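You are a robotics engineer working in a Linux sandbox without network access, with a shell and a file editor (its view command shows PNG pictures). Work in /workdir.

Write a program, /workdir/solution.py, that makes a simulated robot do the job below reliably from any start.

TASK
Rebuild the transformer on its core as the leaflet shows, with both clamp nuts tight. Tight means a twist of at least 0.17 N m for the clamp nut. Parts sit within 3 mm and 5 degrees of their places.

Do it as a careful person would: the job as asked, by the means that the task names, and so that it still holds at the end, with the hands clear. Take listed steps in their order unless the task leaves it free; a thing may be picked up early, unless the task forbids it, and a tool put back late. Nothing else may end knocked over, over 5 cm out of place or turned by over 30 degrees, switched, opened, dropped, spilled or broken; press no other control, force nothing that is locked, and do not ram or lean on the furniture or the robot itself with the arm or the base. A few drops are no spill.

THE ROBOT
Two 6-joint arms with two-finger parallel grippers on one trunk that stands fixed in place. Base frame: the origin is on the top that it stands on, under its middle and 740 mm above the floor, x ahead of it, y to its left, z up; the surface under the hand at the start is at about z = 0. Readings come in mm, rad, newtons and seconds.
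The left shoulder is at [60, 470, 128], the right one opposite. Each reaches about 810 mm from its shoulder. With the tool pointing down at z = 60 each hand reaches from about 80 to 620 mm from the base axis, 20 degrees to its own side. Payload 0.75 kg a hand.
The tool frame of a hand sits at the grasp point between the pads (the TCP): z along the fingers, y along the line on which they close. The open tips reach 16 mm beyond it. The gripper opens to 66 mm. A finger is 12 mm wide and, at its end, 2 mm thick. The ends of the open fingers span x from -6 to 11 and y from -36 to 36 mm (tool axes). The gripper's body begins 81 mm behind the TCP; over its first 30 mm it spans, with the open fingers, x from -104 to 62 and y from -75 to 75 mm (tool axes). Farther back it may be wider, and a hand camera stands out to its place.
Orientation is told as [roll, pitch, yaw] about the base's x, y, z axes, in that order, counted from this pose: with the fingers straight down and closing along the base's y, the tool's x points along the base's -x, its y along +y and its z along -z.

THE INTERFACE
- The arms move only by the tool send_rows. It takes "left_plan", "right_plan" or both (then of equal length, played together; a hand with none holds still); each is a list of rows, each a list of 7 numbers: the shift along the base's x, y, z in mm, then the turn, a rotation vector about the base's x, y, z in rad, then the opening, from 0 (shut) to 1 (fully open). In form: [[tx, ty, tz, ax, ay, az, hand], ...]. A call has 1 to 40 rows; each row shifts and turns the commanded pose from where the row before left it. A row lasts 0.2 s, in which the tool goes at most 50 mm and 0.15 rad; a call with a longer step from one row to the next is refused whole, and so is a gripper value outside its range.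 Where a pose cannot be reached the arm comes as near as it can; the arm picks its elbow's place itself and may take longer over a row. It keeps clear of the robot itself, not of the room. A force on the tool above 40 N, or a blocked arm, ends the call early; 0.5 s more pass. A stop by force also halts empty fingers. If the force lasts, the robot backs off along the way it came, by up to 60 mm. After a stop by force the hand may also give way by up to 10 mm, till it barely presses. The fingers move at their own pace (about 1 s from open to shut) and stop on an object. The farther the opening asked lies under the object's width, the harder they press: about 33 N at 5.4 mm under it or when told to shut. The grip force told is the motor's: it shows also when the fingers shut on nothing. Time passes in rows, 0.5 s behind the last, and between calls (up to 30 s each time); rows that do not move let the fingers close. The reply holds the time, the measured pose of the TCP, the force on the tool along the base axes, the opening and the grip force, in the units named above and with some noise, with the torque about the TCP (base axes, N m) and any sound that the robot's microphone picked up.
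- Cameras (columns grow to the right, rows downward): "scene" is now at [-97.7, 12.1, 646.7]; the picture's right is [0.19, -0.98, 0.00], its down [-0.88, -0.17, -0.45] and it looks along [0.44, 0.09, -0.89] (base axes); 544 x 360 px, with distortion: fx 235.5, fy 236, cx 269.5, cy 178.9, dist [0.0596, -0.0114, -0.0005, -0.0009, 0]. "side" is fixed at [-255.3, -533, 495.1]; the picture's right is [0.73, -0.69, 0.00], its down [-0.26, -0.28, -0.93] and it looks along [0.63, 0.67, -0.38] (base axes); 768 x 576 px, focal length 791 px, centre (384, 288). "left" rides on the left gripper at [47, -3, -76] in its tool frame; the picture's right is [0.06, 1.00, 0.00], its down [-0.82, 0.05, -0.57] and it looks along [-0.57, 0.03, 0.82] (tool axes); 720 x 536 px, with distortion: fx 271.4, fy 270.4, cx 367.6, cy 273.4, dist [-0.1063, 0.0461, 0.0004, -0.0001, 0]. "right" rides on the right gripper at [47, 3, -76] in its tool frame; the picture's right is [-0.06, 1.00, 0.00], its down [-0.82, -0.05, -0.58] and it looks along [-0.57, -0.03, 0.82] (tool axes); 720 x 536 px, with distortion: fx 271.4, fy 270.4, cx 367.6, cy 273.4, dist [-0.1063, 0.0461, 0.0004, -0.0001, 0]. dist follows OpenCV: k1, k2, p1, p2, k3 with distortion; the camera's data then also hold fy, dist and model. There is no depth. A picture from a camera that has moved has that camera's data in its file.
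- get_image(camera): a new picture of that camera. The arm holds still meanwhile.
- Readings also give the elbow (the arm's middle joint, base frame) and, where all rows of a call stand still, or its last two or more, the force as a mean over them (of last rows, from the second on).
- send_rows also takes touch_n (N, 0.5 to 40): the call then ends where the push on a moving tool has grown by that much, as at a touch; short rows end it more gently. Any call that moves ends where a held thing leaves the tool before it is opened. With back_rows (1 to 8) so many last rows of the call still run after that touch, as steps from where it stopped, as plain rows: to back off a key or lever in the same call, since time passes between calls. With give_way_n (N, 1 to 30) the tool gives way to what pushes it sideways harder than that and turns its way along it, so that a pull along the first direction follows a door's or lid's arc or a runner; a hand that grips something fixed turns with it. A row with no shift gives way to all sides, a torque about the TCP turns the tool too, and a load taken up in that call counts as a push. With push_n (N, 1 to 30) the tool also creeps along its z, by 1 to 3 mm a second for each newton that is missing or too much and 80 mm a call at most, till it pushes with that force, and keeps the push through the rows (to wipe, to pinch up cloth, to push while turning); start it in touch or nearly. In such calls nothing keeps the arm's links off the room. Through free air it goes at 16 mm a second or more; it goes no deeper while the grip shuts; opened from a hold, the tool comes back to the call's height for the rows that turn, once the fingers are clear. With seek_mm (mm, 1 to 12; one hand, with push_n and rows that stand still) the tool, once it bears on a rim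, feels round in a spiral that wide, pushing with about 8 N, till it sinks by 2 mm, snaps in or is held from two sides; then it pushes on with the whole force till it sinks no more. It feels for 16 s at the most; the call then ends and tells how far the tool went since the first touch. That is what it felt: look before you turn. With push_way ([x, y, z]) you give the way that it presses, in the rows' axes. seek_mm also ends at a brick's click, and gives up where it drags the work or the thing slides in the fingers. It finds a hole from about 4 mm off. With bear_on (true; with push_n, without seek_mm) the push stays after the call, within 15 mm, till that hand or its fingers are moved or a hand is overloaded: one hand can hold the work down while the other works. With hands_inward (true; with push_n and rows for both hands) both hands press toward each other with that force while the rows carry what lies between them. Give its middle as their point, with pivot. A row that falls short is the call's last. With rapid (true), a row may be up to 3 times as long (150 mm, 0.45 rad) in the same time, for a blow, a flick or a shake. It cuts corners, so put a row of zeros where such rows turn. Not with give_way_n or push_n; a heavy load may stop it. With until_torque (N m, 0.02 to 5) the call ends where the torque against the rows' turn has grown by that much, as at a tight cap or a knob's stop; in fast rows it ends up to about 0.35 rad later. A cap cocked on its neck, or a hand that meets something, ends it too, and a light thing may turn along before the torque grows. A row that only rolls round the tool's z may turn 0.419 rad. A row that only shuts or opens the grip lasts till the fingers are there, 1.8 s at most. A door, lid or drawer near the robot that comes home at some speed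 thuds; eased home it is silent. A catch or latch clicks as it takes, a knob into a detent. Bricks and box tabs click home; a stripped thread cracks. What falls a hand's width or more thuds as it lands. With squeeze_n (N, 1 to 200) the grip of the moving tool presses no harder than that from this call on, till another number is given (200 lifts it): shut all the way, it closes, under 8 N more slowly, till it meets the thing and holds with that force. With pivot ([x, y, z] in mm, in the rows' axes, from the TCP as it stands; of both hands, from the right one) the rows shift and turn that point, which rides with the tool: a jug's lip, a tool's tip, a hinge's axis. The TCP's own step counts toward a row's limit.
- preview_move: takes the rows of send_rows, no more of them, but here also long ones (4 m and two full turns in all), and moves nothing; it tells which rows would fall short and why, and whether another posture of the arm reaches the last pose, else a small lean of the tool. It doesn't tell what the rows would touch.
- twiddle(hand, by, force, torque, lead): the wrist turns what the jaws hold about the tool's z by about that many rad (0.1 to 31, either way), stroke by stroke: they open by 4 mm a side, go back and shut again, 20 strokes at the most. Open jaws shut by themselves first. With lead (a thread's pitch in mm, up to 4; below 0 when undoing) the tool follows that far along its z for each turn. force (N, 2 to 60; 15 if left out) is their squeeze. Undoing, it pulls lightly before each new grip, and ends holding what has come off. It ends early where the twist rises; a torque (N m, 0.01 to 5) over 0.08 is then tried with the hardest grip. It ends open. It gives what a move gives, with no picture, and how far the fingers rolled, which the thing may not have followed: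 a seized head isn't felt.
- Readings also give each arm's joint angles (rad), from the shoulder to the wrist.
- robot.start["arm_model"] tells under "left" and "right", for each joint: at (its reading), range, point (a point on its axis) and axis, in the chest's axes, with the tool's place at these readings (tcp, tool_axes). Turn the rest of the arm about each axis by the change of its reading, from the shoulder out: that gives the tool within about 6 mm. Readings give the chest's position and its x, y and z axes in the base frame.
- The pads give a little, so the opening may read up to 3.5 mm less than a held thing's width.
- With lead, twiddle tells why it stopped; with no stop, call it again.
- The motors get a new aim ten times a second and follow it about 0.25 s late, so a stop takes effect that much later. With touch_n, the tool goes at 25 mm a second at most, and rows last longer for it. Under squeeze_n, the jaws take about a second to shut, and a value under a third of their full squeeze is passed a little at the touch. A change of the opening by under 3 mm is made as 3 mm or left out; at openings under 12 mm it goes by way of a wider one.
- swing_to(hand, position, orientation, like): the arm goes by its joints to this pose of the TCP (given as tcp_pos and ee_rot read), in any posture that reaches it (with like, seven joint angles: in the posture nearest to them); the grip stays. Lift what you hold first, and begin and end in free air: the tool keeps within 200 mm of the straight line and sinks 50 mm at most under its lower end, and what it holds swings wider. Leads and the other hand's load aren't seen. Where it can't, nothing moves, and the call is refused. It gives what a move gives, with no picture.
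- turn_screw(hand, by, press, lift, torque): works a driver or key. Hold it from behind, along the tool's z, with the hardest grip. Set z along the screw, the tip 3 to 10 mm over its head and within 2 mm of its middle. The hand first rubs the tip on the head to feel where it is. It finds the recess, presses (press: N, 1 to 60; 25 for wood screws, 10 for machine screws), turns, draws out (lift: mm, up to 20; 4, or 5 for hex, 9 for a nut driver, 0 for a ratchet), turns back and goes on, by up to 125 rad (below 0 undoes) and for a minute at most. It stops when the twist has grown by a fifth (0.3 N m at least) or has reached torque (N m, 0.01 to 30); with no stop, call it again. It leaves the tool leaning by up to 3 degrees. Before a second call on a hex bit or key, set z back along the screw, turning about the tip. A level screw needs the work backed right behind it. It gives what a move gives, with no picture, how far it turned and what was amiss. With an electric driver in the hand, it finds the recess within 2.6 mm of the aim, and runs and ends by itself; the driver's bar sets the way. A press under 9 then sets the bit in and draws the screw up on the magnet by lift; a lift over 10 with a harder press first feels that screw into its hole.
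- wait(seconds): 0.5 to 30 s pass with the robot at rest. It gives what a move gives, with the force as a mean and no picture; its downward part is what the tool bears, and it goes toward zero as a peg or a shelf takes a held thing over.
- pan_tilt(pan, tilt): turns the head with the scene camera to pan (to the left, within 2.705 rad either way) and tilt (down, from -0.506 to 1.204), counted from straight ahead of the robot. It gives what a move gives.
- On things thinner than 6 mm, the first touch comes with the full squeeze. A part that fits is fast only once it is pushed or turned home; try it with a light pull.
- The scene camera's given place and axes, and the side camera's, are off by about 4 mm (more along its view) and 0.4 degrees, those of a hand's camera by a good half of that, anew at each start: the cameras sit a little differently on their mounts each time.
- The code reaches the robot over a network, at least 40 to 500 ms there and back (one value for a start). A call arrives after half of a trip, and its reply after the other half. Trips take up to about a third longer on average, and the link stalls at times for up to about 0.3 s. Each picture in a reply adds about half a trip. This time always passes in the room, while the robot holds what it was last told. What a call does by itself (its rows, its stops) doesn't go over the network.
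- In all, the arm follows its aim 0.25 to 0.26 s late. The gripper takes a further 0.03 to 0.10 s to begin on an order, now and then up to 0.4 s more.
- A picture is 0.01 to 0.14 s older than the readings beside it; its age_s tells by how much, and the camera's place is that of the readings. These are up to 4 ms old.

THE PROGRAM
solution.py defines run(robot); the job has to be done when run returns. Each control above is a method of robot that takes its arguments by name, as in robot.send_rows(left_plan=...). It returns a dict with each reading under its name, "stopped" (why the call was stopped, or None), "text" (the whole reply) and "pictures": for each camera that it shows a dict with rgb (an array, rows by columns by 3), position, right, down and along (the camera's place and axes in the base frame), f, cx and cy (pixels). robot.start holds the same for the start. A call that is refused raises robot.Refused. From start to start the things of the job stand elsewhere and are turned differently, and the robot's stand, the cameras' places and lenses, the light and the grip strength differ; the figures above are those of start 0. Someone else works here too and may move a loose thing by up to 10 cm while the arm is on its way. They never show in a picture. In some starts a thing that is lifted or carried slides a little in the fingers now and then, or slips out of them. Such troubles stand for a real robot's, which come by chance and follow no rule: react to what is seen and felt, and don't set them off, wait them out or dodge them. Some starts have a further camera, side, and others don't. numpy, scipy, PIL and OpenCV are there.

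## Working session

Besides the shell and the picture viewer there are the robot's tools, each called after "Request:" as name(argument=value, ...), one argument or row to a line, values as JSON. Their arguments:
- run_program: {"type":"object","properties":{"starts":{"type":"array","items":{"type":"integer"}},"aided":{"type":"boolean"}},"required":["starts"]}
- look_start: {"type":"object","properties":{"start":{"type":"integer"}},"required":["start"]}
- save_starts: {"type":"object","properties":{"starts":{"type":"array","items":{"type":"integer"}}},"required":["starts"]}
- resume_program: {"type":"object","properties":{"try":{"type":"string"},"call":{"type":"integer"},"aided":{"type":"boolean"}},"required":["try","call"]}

Start 0 reads:
t: 0.0
left_tcp_pos: [331.4, 119.9, 229.6]
left_ee_rot: [0.012, 0.011, -0.005]
left_force: [-0.6, 0.4, 0.2]
left_wrist_torque: [0.0, -0.04, 0.0]
left_opening: 66.0
left_finger_force: 0.1
left_joint angles: [0.911, 0.309, 0.0, 1.148, 0.002, 1.7, 0.904]
left_elbow: [150.9, 353.0, 396.0]
right_tcp_pos: [313.0, -162.6, 230.6]
right_ee_rot: [-0.012, 0.009, 0.003]
right_force: [0.3, 1.1, -0.5]
right_wrist_torque: [0.02, -0.05, -0.02]
right_opening: 66.0
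right_finger_force: 0.1
right_joint angles: [0.883, 0.141, 0.0, 1.384, 0.0, 1.63, 0.88]
right_elbow: [123.9, -392.1, 417.0]
chest position: [0.0, -0.0, 128.0]
chest axes: [[1.0, -0.0002, 0.0], [0.0002, 1.0, 0.0], [0.0, 0.0, 1.0]]
head pan, tilt: [0.192, 1.105]
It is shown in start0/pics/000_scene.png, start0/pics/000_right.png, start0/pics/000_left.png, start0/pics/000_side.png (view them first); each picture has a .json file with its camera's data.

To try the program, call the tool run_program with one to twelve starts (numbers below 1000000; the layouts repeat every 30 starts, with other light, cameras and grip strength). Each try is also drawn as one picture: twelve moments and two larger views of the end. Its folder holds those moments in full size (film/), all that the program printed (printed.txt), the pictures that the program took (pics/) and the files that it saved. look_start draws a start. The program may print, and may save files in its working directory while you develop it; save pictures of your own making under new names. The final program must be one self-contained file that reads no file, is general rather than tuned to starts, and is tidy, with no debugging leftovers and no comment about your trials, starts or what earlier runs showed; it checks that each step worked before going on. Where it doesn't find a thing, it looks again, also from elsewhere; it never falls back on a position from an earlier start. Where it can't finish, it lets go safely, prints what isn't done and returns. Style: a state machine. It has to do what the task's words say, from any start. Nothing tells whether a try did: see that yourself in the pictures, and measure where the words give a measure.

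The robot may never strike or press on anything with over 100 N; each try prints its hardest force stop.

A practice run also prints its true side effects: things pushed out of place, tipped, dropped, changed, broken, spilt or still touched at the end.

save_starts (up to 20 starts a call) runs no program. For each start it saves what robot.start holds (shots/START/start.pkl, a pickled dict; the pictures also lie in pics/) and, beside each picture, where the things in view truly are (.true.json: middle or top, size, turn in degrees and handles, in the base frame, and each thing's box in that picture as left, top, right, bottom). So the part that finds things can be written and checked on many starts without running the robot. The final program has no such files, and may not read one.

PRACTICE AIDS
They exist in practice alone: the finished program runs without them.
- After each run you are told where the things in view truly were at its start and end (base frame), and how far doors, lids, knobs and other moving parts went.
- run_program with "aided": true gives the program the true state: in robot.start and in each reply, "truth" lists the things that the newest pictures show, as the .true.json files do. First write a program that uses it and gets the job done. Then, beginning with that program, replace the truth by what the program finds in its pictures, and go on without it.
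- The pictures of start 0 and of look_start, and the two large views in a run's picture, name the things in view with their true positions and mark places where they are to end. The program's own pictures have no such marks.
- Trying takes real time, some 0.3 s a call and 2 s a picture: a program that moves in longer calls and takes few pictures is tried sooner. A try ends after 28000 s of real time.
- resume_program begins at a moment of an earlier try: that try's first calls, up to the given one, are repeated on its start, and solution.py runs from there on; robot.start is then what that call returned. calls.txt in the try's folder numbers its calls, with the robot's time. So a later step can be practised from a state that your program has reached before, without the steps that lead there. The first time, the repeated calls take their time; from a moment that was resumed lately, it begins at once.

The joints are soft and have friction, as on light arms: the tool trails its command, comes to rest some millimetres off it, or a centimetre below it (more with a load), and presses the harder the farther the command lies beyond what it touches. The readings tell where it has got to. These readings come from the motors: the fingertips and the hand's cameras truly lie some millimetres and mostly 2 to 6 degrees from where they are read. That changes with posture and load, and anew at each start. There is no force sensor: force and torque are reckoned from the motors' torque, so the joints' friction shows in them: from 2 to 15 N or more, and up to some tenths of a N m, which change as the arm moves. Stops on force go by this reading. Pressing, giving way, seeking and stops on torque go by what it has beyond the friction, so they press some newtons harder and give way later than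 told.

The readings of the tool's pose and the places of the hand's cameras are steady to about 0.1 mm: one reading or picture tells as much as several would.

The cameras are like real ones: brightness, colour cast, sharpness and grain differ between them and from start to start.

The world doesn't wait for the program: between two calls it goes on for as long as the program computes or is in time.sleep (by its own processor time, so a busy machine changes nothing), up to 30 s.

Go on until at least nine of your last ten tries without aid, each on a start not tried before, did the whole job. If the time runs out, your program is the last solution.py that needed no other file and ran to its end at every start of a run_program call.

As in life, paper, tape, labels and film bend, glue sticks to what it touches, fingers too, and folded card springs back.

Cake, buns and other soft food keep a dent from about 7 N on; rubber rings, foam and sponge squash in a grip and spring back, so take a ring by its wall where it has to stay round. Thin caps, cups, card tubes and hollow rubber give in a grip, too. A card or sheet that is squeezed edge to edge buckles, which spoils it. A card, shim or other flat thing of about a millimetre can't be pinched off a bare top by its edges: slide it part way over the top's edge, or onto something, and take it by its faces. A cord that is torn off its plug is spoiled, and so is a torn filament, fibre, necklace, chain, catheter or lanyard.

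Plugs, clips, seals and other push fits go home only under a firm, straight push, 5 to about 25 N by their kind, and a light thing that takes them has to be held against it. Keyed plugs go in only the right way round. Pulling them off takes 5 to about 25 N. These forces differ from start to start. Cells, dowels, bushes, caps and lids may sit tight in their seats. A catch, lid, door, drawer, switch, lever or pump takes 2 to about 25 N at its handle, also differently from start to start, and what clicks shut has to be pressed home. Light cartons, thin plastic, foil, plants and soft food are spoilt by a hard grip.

```bash
cd /workdir; ls -laR . | head -50; for f in start0/pics/*.json; do echo $f; cat $f; echo; done; nproc; free -g; python3 -c "import cv2,scipy,numpy,sys;print(cv2.__version__,scipy.__version__,numpy.__version__,sys.version)"; pip list 2>/dev/null
```

```text
.:
total 16
drwxr-xr-x  4 agent agent 4096 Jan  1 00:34 .
drwxr-xr-x 22 root  root  4096 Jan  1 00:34 ..
drwxr-xr-x  2 agent agent 4096 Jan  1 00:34 pics
drwxr-xr-x  3 agent agent 4096 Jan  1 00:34 start0

./pics:
total 8
drwxr-xr-x 2 agent agent 4096 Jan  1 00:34 .
drwxr-xr-x 4 agent agent 4096 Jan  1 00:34 ..

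./start0:
total 12
drwxr-xr-x 3 agent agent 4096 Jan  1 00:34 .
drwxr-xr-x 4 agent agent 4096 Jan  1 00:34 ..
drwxr-xr-x 2 agent agent 4096 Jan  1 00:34 pics

./start0/pics:
total 1596
drwxr-xr-x 2 agent agent   4096 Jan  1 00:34 .
drwxr-xr-x 3 agent agent   4096 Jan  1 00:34 ..
-rw-r--r-- 1 agent agent    273 Jan  1  1970 000_left.json
-rw-r--r-- 1 agent agent 439754 Jan  1  1970 000_left.png
-rw-r--r-- 1 agent agent    275 Jan  1  1970 000_right.json
-rw-r--r-- 1 agent agent 364020 Jan  1  1970 000_right.png
-rw-r--r-- 1 agent agent    270 Jan  1  1970 000_scene.json
-rw-r--r-- 1 agent agent 304045 Jan  1  1970 000_scene.png
-rw-r--r-- 1 agent agent    196 Jan  1  1970 000_side.json
-rw-r--r-- 1 agent agent 492454 Jan  1  1970 000_side.png
start0/pics/000_left.json
{"position": [285.1, 115.6, 306.3], "right": [-0.0537, 0.9985, 0.0129], "down": [0.8223, 0.0369, 0.5678], "along": [0.5666, 0.041, -0.8231], "f": 271.4, "cx": 367.6, "cy": 273.4, "fy": 270.4, "dist": [-0.1063, 0.0461, 0.0004, -0.0001, 0], "model": "radial", "age_s": 0.101}
start0/pics/000_right.json
{"position": [267.5, -159.3, 306.4], "right": [0.0572, 0.9983, -0.0122], "down": [0.8207, -0.0401, 0.57], "along": [0.5684, -0.0426, -0.8216], "f": 271.4, "cx": 367.6, "cy": 273.4, "fy": 270.4, "dist": [-0.1063, 0.0461, 0.0004, -0.0001, 0], "model": "radial", "age_s": 0.099}
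start0/pics/000_scene.json
{"position": [-97.7, 12.1, 646.7], "right": [0.1911, -0.9816, 0.0], "down": [-0.8766, -0.1706, -0.45], "along": [0.4417, 0.086, -0.893], "f": 235.5, "cx": 269.5, "cy": 178.9, "fy": 236.0, "dist": [0.0596, -0.0114, -0.0005, -0.0009, 0], "model": "radial", "age_s": 0.133}
start0/pics/000_side.json
{"position": [-255.3, -533.0, 495.1], "right": [0.7276, -0.686, 0.0], "down": [-0.2602, -0.2759, -0.9253], "along": [0.6348, 0.6732, -0.3793], "f": 791.3, "cx": 384.0, "cy": 288.0, "age_s": 0.123}
2
               total        used        free      shared  buff/cache   available
Mem:               3           0           3           0           0           3
Swap:              0           0           0
4.12.0 1.16.1 2.3.5 3.13.15 (main, Aug  5 2026, 12:25:43) [GCC 15.3.0]
```

View /workdir/start0/pics/000_scene.png

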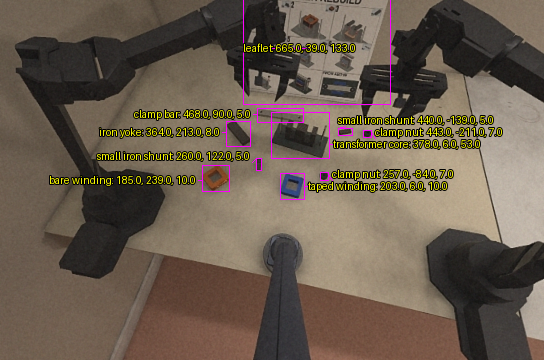

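View /workdir/start0/pics/000_right.png

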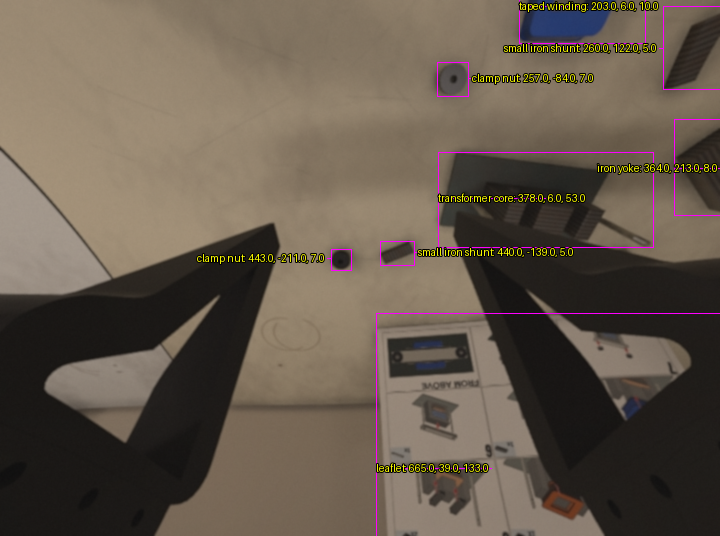

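View /workdir/start0/pics/000_left.png

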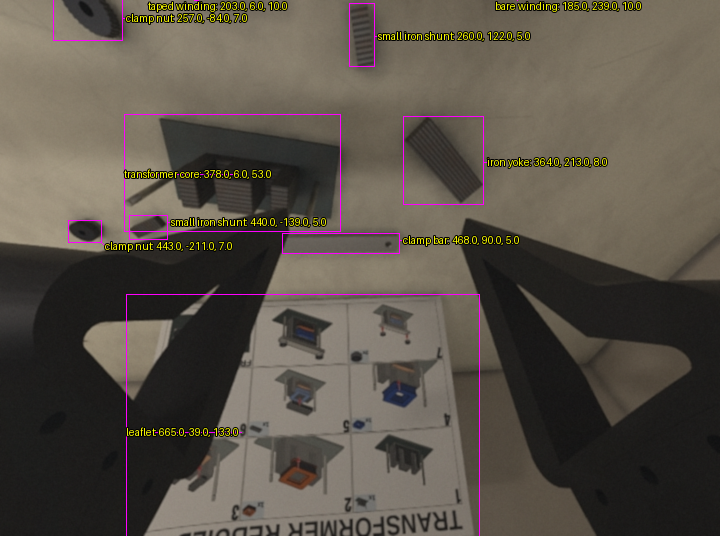

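View /workdir/start0/pics/000_side.png

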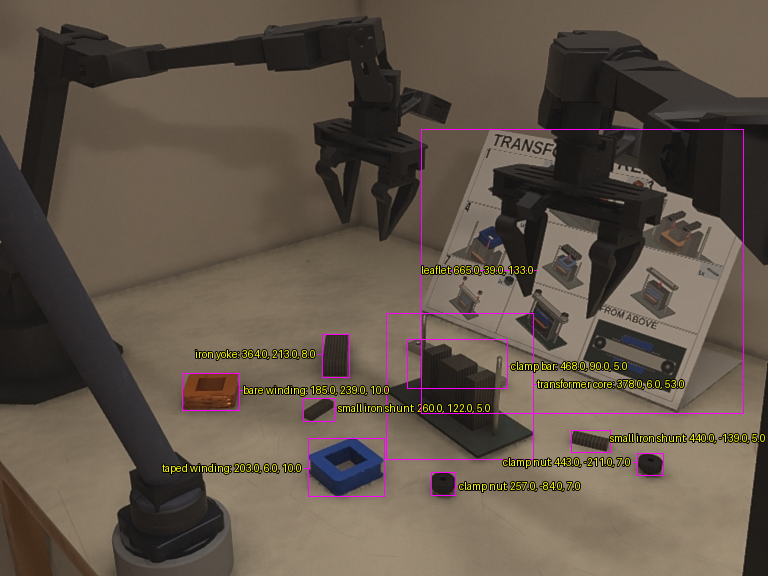

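Request:
save_starts(
  starts=[0,1,2,3,4,5,6,7,8,9,10,11,12,13,14,15,16,17,18,19],
)

```text
shots/0: start.pkl, pics/000_scene.true.json, pics/000_right.true.json, pics/000_left.true.json, pics/000_side.true.json
shots/1: start.pkl, pics/000_scene.true.json, pics/000_right.true.json, pics/000_left.true.json, pics/000_side.true.json
shots/2: start.pkl, pics/000_scene.true.json, pics/000_right.true.json, pics/000_left.true.json, pics/000_side.true.json
shots/3: start.pkl, pics/000_scene.true.json, pics/000_right.true.json, pics/000_left.true.json, pics/000_side.true.json
shots/4: start.pkl, pics/000_scene.true.json, pics/000_right.true.json, pics/000_left.true.json, pics/000_side.true.json
shots/5: start.pkl, pics/000_scene.true.json, pics/000_right.true.json, pics/000_left.true.json, pics/000_side.true.json
shots/6: start.pkl, pics/000_scene.true.json, pics/000_right.true.json, pics/000_left.true.json, pics/000_side.true.json
shots/7: start.pkl, pics/000_scene.true.json, pics/000_right.true.json, pics/000_left.true.json, pics/000_side.true.json
shots/8: start.pkl, pics/000_scene.true.json, pics/000_right.true.json, pics/000_left.true.json, pics/000_side.true.json
shots/9: start.pkl, pics/000_scene.true.json, pics/000_right.true.json, pics/000_left.true.json, pics/000_side.true.json
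shots/10: start.pkl, pics/000_scene.true.json, pics/000_right.true.json, pics/000_left.true.json, pics/000_side.true.json
shots/11: start.pkl, pics/000_scene.true.json, pics/000_right.true.json, pics/000_left.true.json, pics/000_side.true.json
shots/12: start.pkl, pics/000_scene.true.json, pics/000_right.true.json, pics/000_left.true.json, pics/000_side.true.json
shots/13: start.pkl, pics/000_scene.true.json, pics/000_right.true.json, pics/000_left.true.json, pics/000_side.true.json
shots/14: start.pkl, pics/000_scene.true.json, pics/000_right.true.json, pics/000_left.true.json, pics/000_side.true.json
shots/15: start.pkl, pics/000_scene.true.json, pics/000_right.true.json, pics/000_left.true.json, pics/000_side.true.json
shots/16: start.pkl, pics/000_scene.true.json, pics/000_right.true.json, pics/000_left.true.json, pics/000_side.true.json
shots/17: start.pkl, pics/000_scene.true.json, pics/000_right.true.json, pics/000_left.true.json, pics/000_side.true.json
shots/18: start.pkl, pics/000_scene.true.json, pics/000_right.true.json, pics/000_left.true.json, pics/000_side.true.json
shots/19: start.pkl, pics/000_scene.true.json, pics/000_right.true.json, pics/000_left.true.json, pics/000_side.true.json
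```

```bash
cd /workdir; ls -R shots/0; cat shots/0/pics/000_scene.true.json; echo; python3 -c "
import pickle,pprint
d=pickle.load(open('shots/0/start.pkl','rb'))
for k,v in d.items():
    if k=='pictures':
        for c,p in v.items(): print(c,{kk:(vv if kk!='rgb' else vv.shape) for kk,vv in p.items()})
    else:
        print(k, end=': '); pprint.pprint(v,width=200)
"
```

```text
shots/0:
pics
start.pkl

shots/0/pics:
000_left.json
000_left.png
000_left.true.json
000_right.json
000_right.png
000_right.true.json
000_scene.json
000_scene.png
000_scene.true.json
000_side.json
000_side.png
000_side.true.json
{"time_s": 0.0, "things": [{"name": "transformer core", "centre": [378.0, 6.0, 53.0], "size": [176.0, 84.0, 106.0], "yaw": -99.0, "tilt": 0, "foot_top_z": [0.0, 106.0], "box": [271, 112, 329, 158]}, {"name": "bare winding", "centre": [185.0, 239.0, 10.0], "size": [62.0, 58.0, 19.0], "yaw": -40.0, "tilt": 0, "foot_top_z": [0.0, 19.0], "box": [202, 165, 229, 191]}, {"name": "taped winding", "centre": [203.0, 6.0, 10.0], "size": [62.0, 58.0, 19.0], "yaw": 174.0, "tilt": 0, "foot_top_z": [0.0, 19.0], "box": [280, 173, 304, 199]}, {"name": "iron yoke", "centre": [364.0, 213.0, 8.0], "size": [96.0, 32.0, 16.0], "yaw": -132.0, "tilt": 0, "foot_top_z": [0.0, 16.0], "box": [226, 121, 250, 146]}, {"name": "clamp bar", "centre": [468.0, 90.0, 5.0], "size": [160.0, 24.0, 10.0], "yaw": -90.0, "tilt": 0, "foot_top_z": [0.0, 10.0], "box": [257, 108, 303, 122]}, {"name": "small iron shunt", "centre": [260.0, 122.0, 5.0], "size": [14.0, 40.0, 9.0], "yaw": 100.0, "tilt": 0, "foot_top_z": [0.0, 9.0], "box": [256, 158, 261, 170]}, {"name": "small iron shunt", "centre": [440.0, -139.0, 5.0], "size": [14.0, 40.0, 9.0], "yaw": -158.0, "tilt": 0, "foot_top_z": [0.0, 9.0], "box": [338, 128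, 352, 135]}, {"name": "clamp nut", "centre": [443.0, -211.0, 7.0], "size": [24.0, 24.0, 14.0], "yaw": 48.0, "tilt": 0, "foot_top_z": [0.0, 14.0], "box": [363, 130, 371, 137]}, {"name": "clamp nut", "centre": [257.0, -84.0, 7.0], "size": [24.0, 24.0, 14.0], "yaw": -138.0, "tilt": 0, "foot_top_z": [0.0, 14.0], "box": [320, 172, 328, 180]}, {"name": "leaflet", "centre": [665.0, 39.0, 133.0], "size": [420.0, 193.0, 265.0], "yaw": -89.0, "tilt": 0, "foot_top_z": [0.0, 265.0], "box": [243, -6, 390, 104]}]}
stopped: None
text: ('t: 0.0\n'
 'left_tcp_pos: [331.4, 119.9, 229.6]\n'
 'left_ee_rot: [0.012, 0.011, -0.005]\n'
 'left_force: [-0.6, 0.4, 0.2]\n'
 'left_wrist_torque: [0.0, -0.04, 0.0]\n'
 'left_opening: 66.0\n'
 'left_finger_force: 0.1\n'
 'left_joint angles: [0.911, 0.309, 0.0, 1.148, 0.002, 1.7, 0.904]\n'
 'left_elbow: [150.9, 353.0, 396.0]\n'
 'right_tcp_pos: [313.0, -162.6, 230.6]\n'
 'right_ee_rot: [-0.012, 0.009, 0.003]\n'
 'right_force: [0.3, 1.1, -0.5]\n'
 'right_wrist_torque: [0.02, -0.05, -0.02]\n'
 'right_opening: 66.0\n'
 'right_finger_force: 0.1\n'
 'right_joint angles: [0.883, 0.141, 0.0, 1.384, 0.0, 1.63, 0.88]\n'
 'right_elbow: [123.9, -392.1, 417.0]\n'
 'chest position: [0.0, -0.0, 128.0]\n'
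 'chest axes: [[1.0, -0.0002, 0.0], [0.0002, 1.0, 0.0], [0.0, 0.0, 1.0]]\n'
 'head pan, tilt: [0.192, 1.105]')
t: 0.0
left_tcp_pos: [331.4, 119.9, 229.6]
left_ee_rot: [0.012, 0.011, -0.005]
left_force: [-0.6, 0.4, 0.2]
left_wrist_torque: [0.0, -0.04, 0.0]
left_opening: 66.0
left_finger_force: 0.1
left_joint angles: [0.911, 0.309, 0.0, 1.148, 0.002, 1.7, 0.904]
left_elbow: [150.9, 353.0, 396.0]
right_tcp_pos: [313.0, -162.6, 230.6]
right_ee_rot: [-0.012, 0.009, 0.003]
right_force: [0.3, 1.1, -0.5]
right_wrist_torque: [0.02, -0.05, -0.02]
right_opening: 66.0
right_finger_force: 0.1
right_joint angles: [0.883, 0.141, 0.0, 1.384, 0.0, 1.63, 0.88]
right_elbow: [123.9, -392.1, 417.0]
chest position: [0.0, -0.0, 128.0]
chest axes: [[1.0, -0.0002, 0.0], [0.0002, 1.0, 0.0], [0.0, 0.0, 1.0]]
head pan, tilt: [0.192, 1.105]
scene {'position': array([-97.7,  12.1, 646.7]), 'right': array([ 0.1911, -0.9816,  0.    ]), 'down': array([-0.8766, -0.1706, -0.45  ]), 'along': array([ 0.4417,  0.086 , -0.893 ]), 'f': 235.5, 'cx': 269.5, 'cy': 178.9, 'fy': 236.0, 'dist': array([ 0.0596, -0.0114, -0.0005, -0.0009,  0.    ]), 'model': 'radial', 'age_s': 0.133, 'rgb': (360, 544, 3)}
right {'position': array([ 267.5, -159.3,  306.4]), 'right': array([ 0.0572,  0.9983, -0.0122]), 'down': array([ 0.8207, -0.0401,  0.57  ]), 'along': array([ 0.5684, -0.0426, -0.8216]), 'f': 271.4, 'cx': 367.6, 'cy': 273.4, 'fy': 270.4, 'dist': array([-1.063e-01,  4.610e-02,  4.000e-04, -1.000e-04,  0.000e+00]), 'model': 'radial', 'age_s': 0.099, 'rgb': (536, 720, 3)}
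left {'position': array([285.1, 115.6, 306.3]), 'right': array([-0.0537,  0.9985,  0.0129]), 'down': array([0.8223, 0.0369, 0.5678]), 'along': array([ 0.5666,  0.041 , -0.8231]), 'f': 271.4, 'cx': 367.6, 'cy': 273.4, 'fy': 270.4, 'dist': array([-1.063e-01,  4.610e-02,  4.000e-04, -1.000e-04,  0.000e+00]), 'model': 'radial', 'age_s': 0.101, 'rgb': (536, 720, 3)}
side {'position': array([-255.3, -533. ,  495.1]), 'right': array([ 0.7276, -0.686 ,  0.    ]), 'down': array([-0.2602, -0.2759, -0.9253]), 'along': array([ 0.6348,  0.6732, -0.3793]), 'f': 791.3, 'cx': 384.0, 'cy': 288.0, 'age_s': 0.123, 'rgb': (576, 768, 3)}
arm_model: {'left': {'at': [0.91106, 0.30945, 0.0, 1.1486, 0.00105, 1.70065, 0.90443],
          'axis': [[0.0, 0.0, -1.0], [0.7901, 0.613, 0.0], [0.0, 0.0, 0.0], [0.7901, 0.613, 0.0], [-0.6091, 0.7851, -0.1126], [0.7902, 0.6129, -0.0011], [0.0113, -0.0128, 0.9999]],
          'point': [[60.0, 470.0, -48.0], [60.0, 470.0, 0.0], [60.0, 470.0, 0.0], [150.8, 353.0, 267.7], [272.6, 196.0, 290.2], [333.5, 117.5, 301.4], [332.3, 118.8, 196.7]],
          'range': [[-3.05433, 3.05433], [-1.81514, 1.22173], [0.0, 0.0], [0.03491, 3.10669], [-3.05433, 3.05433], [-1.8326, 2.19911], [-3.05433, 3.05433]],
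          'slides': [False, False, False, False, False, False, False],
          'tcp': [331.3, 120.0, 101.7],
          'tool_axes': [[-0.9999, 0.0058, 0.0106], [0.0059, 0.9999, 0.0127], [-0.0105, 0.0128, -0.9999]]},
 'right': {'at': [0.88261, 0.14172, 0.0, 1.3837, -0.0007, 1.63066, 0.87895],
           'axis': [[0.0, 0.0, 1.0], [-0.7724, 0.6351, 0.0], [0.0, 0.0, 0.0], [-0.7724, 0.6351, 0.0], [0.6345, 0.7716, 0.0454], [-0.7724, 0.6351, -0.0006], [-0.0086, -0.0115, -0.9999]],
           'point': [[60.0, -470.0, -48.0], [60.0, -470.0, 0.0], [60.0, -470.0, 0.0], [124.3, -391.7, 288.6], [251.2, -237.4, 297.7], [314.7, -160.3, 302.2], [313.8, -161.5, 197.5]],
           'range': [[-3.05433, 3.05433], [-1.81514, 1.22173], [0.0, 0.0], [0.03491, 3.10669], [-3.05433, 3.05433], [-1.8326, 2.19911], [-3.05433, 3.05433]],
           'slides': [False, False, False, False, False, False, False],
           'tcp': [313.0, -162.6, 102.5],
           'tool_axes': [[-1.0, -0.0028, 0.0079], [-0.0029, 0.9999, -0.0115], [-0.0078, -0.0115, -0.9999]]}}
```

Request:
save_starts(
  starts=[20,21,22,23,24,25,26,27,28,29,30,31,32,33,34,35,36,37,38,39],
)

```text
shots/20: start.pkl, pics/000_scene.true.json, pics/000_right.true.json, pics/000_left.true.json, pics/000_side.true.json
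shots/21: start.pkl, pics/000_scene.true.json, pics/000_right.true.json, pics/000_left.true.json, pics/000_side.true.json
shots/22: start.pkl, pics/000_scene.true.json, pics/000_right.true.json, pics/000_left.true.json, pics/000_side.true.json
shots/23: start.pkl, pics/000_scene.true.json, pics/000_right.true.json, pics/000_left.true.json, pics/000_side.true.json
shots/24: start.pkl, pics/000_scene.true.json, pics/000_right.true.json, pics/000_left.true.json, pics/000_side.true.json
shots/25: start.pkl, pics/000_scene.true.json, pics/000_right.true.json, pics/000_left.true.json, pics/000_side.true.json
shots/26: start.pkl, pics/000_scene.true.json, pics/000_right.true.json, pics/000_left.true.json, pics/000_side.true.json
shots/27: start.pkl, pics/000_scene.true.json, pics/000_right.true.json, pics/000_left.true.json, pics/000_side.true.json
shots/28: start.pkl, pics/000_scene.true.json, pics/000_right.true.json, pics/000_left.true.json, pics/000_side.true.json
shots/29: start.pkl, pics/000_scene.true.json, pics/000_right.true.json, pics/000_left.true.json, pics/000_side.true.json
shots/30: start.pkl, pics/000_scene.true.json, pics/000_right.true.json, pics/000_left.true.json, pics/000_side.true.json
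shots/31: start.pkl, pics/000_scene.true.json, pics/000_right.true.json, pics/000_left.true.json, pics/000_side.true.json
shots/32: start.pkl, pics/000_scene.true.json, pics/000_right.true.json, pics/000_left.true.json, pics/000_side.true.json
shots/33: start.pkl, pics/000_scene.true.json, pics/000_right.true.json, pics/000_left.true.json, pics/000_side.true.json
shots/34: start.pkl, pics/000_scene.true.json, pics/000_right.true.json, pics/000_left.true.json, pics/000_side.true.json
shots/35: start.pkl, pics/000_scene.true.json, pics/000_right.true.json, pics/000_left.true.json, pics/000_side.true.json
shots/36: start.pkl, pics/000_scene.true.json, pics/000_right.true.json, pics/000_left.true.json, pics/000_side.true.json
shots/37: start.pkl, pics/000_scene.true.json, pics/000_right.true.json, pics/000_left.true.json, pics/000_side.true.json
shots/38: start.pkl, pics/000_scene.true.json, pics/000_right.true.json, pics/000_left.true.json, pics/000_side.true.json
shots/39: start.pkl, pics/000_scene.true.json, pics/000_right.true.json, pics/000_left.true.json, pics/000_side.true.json
```

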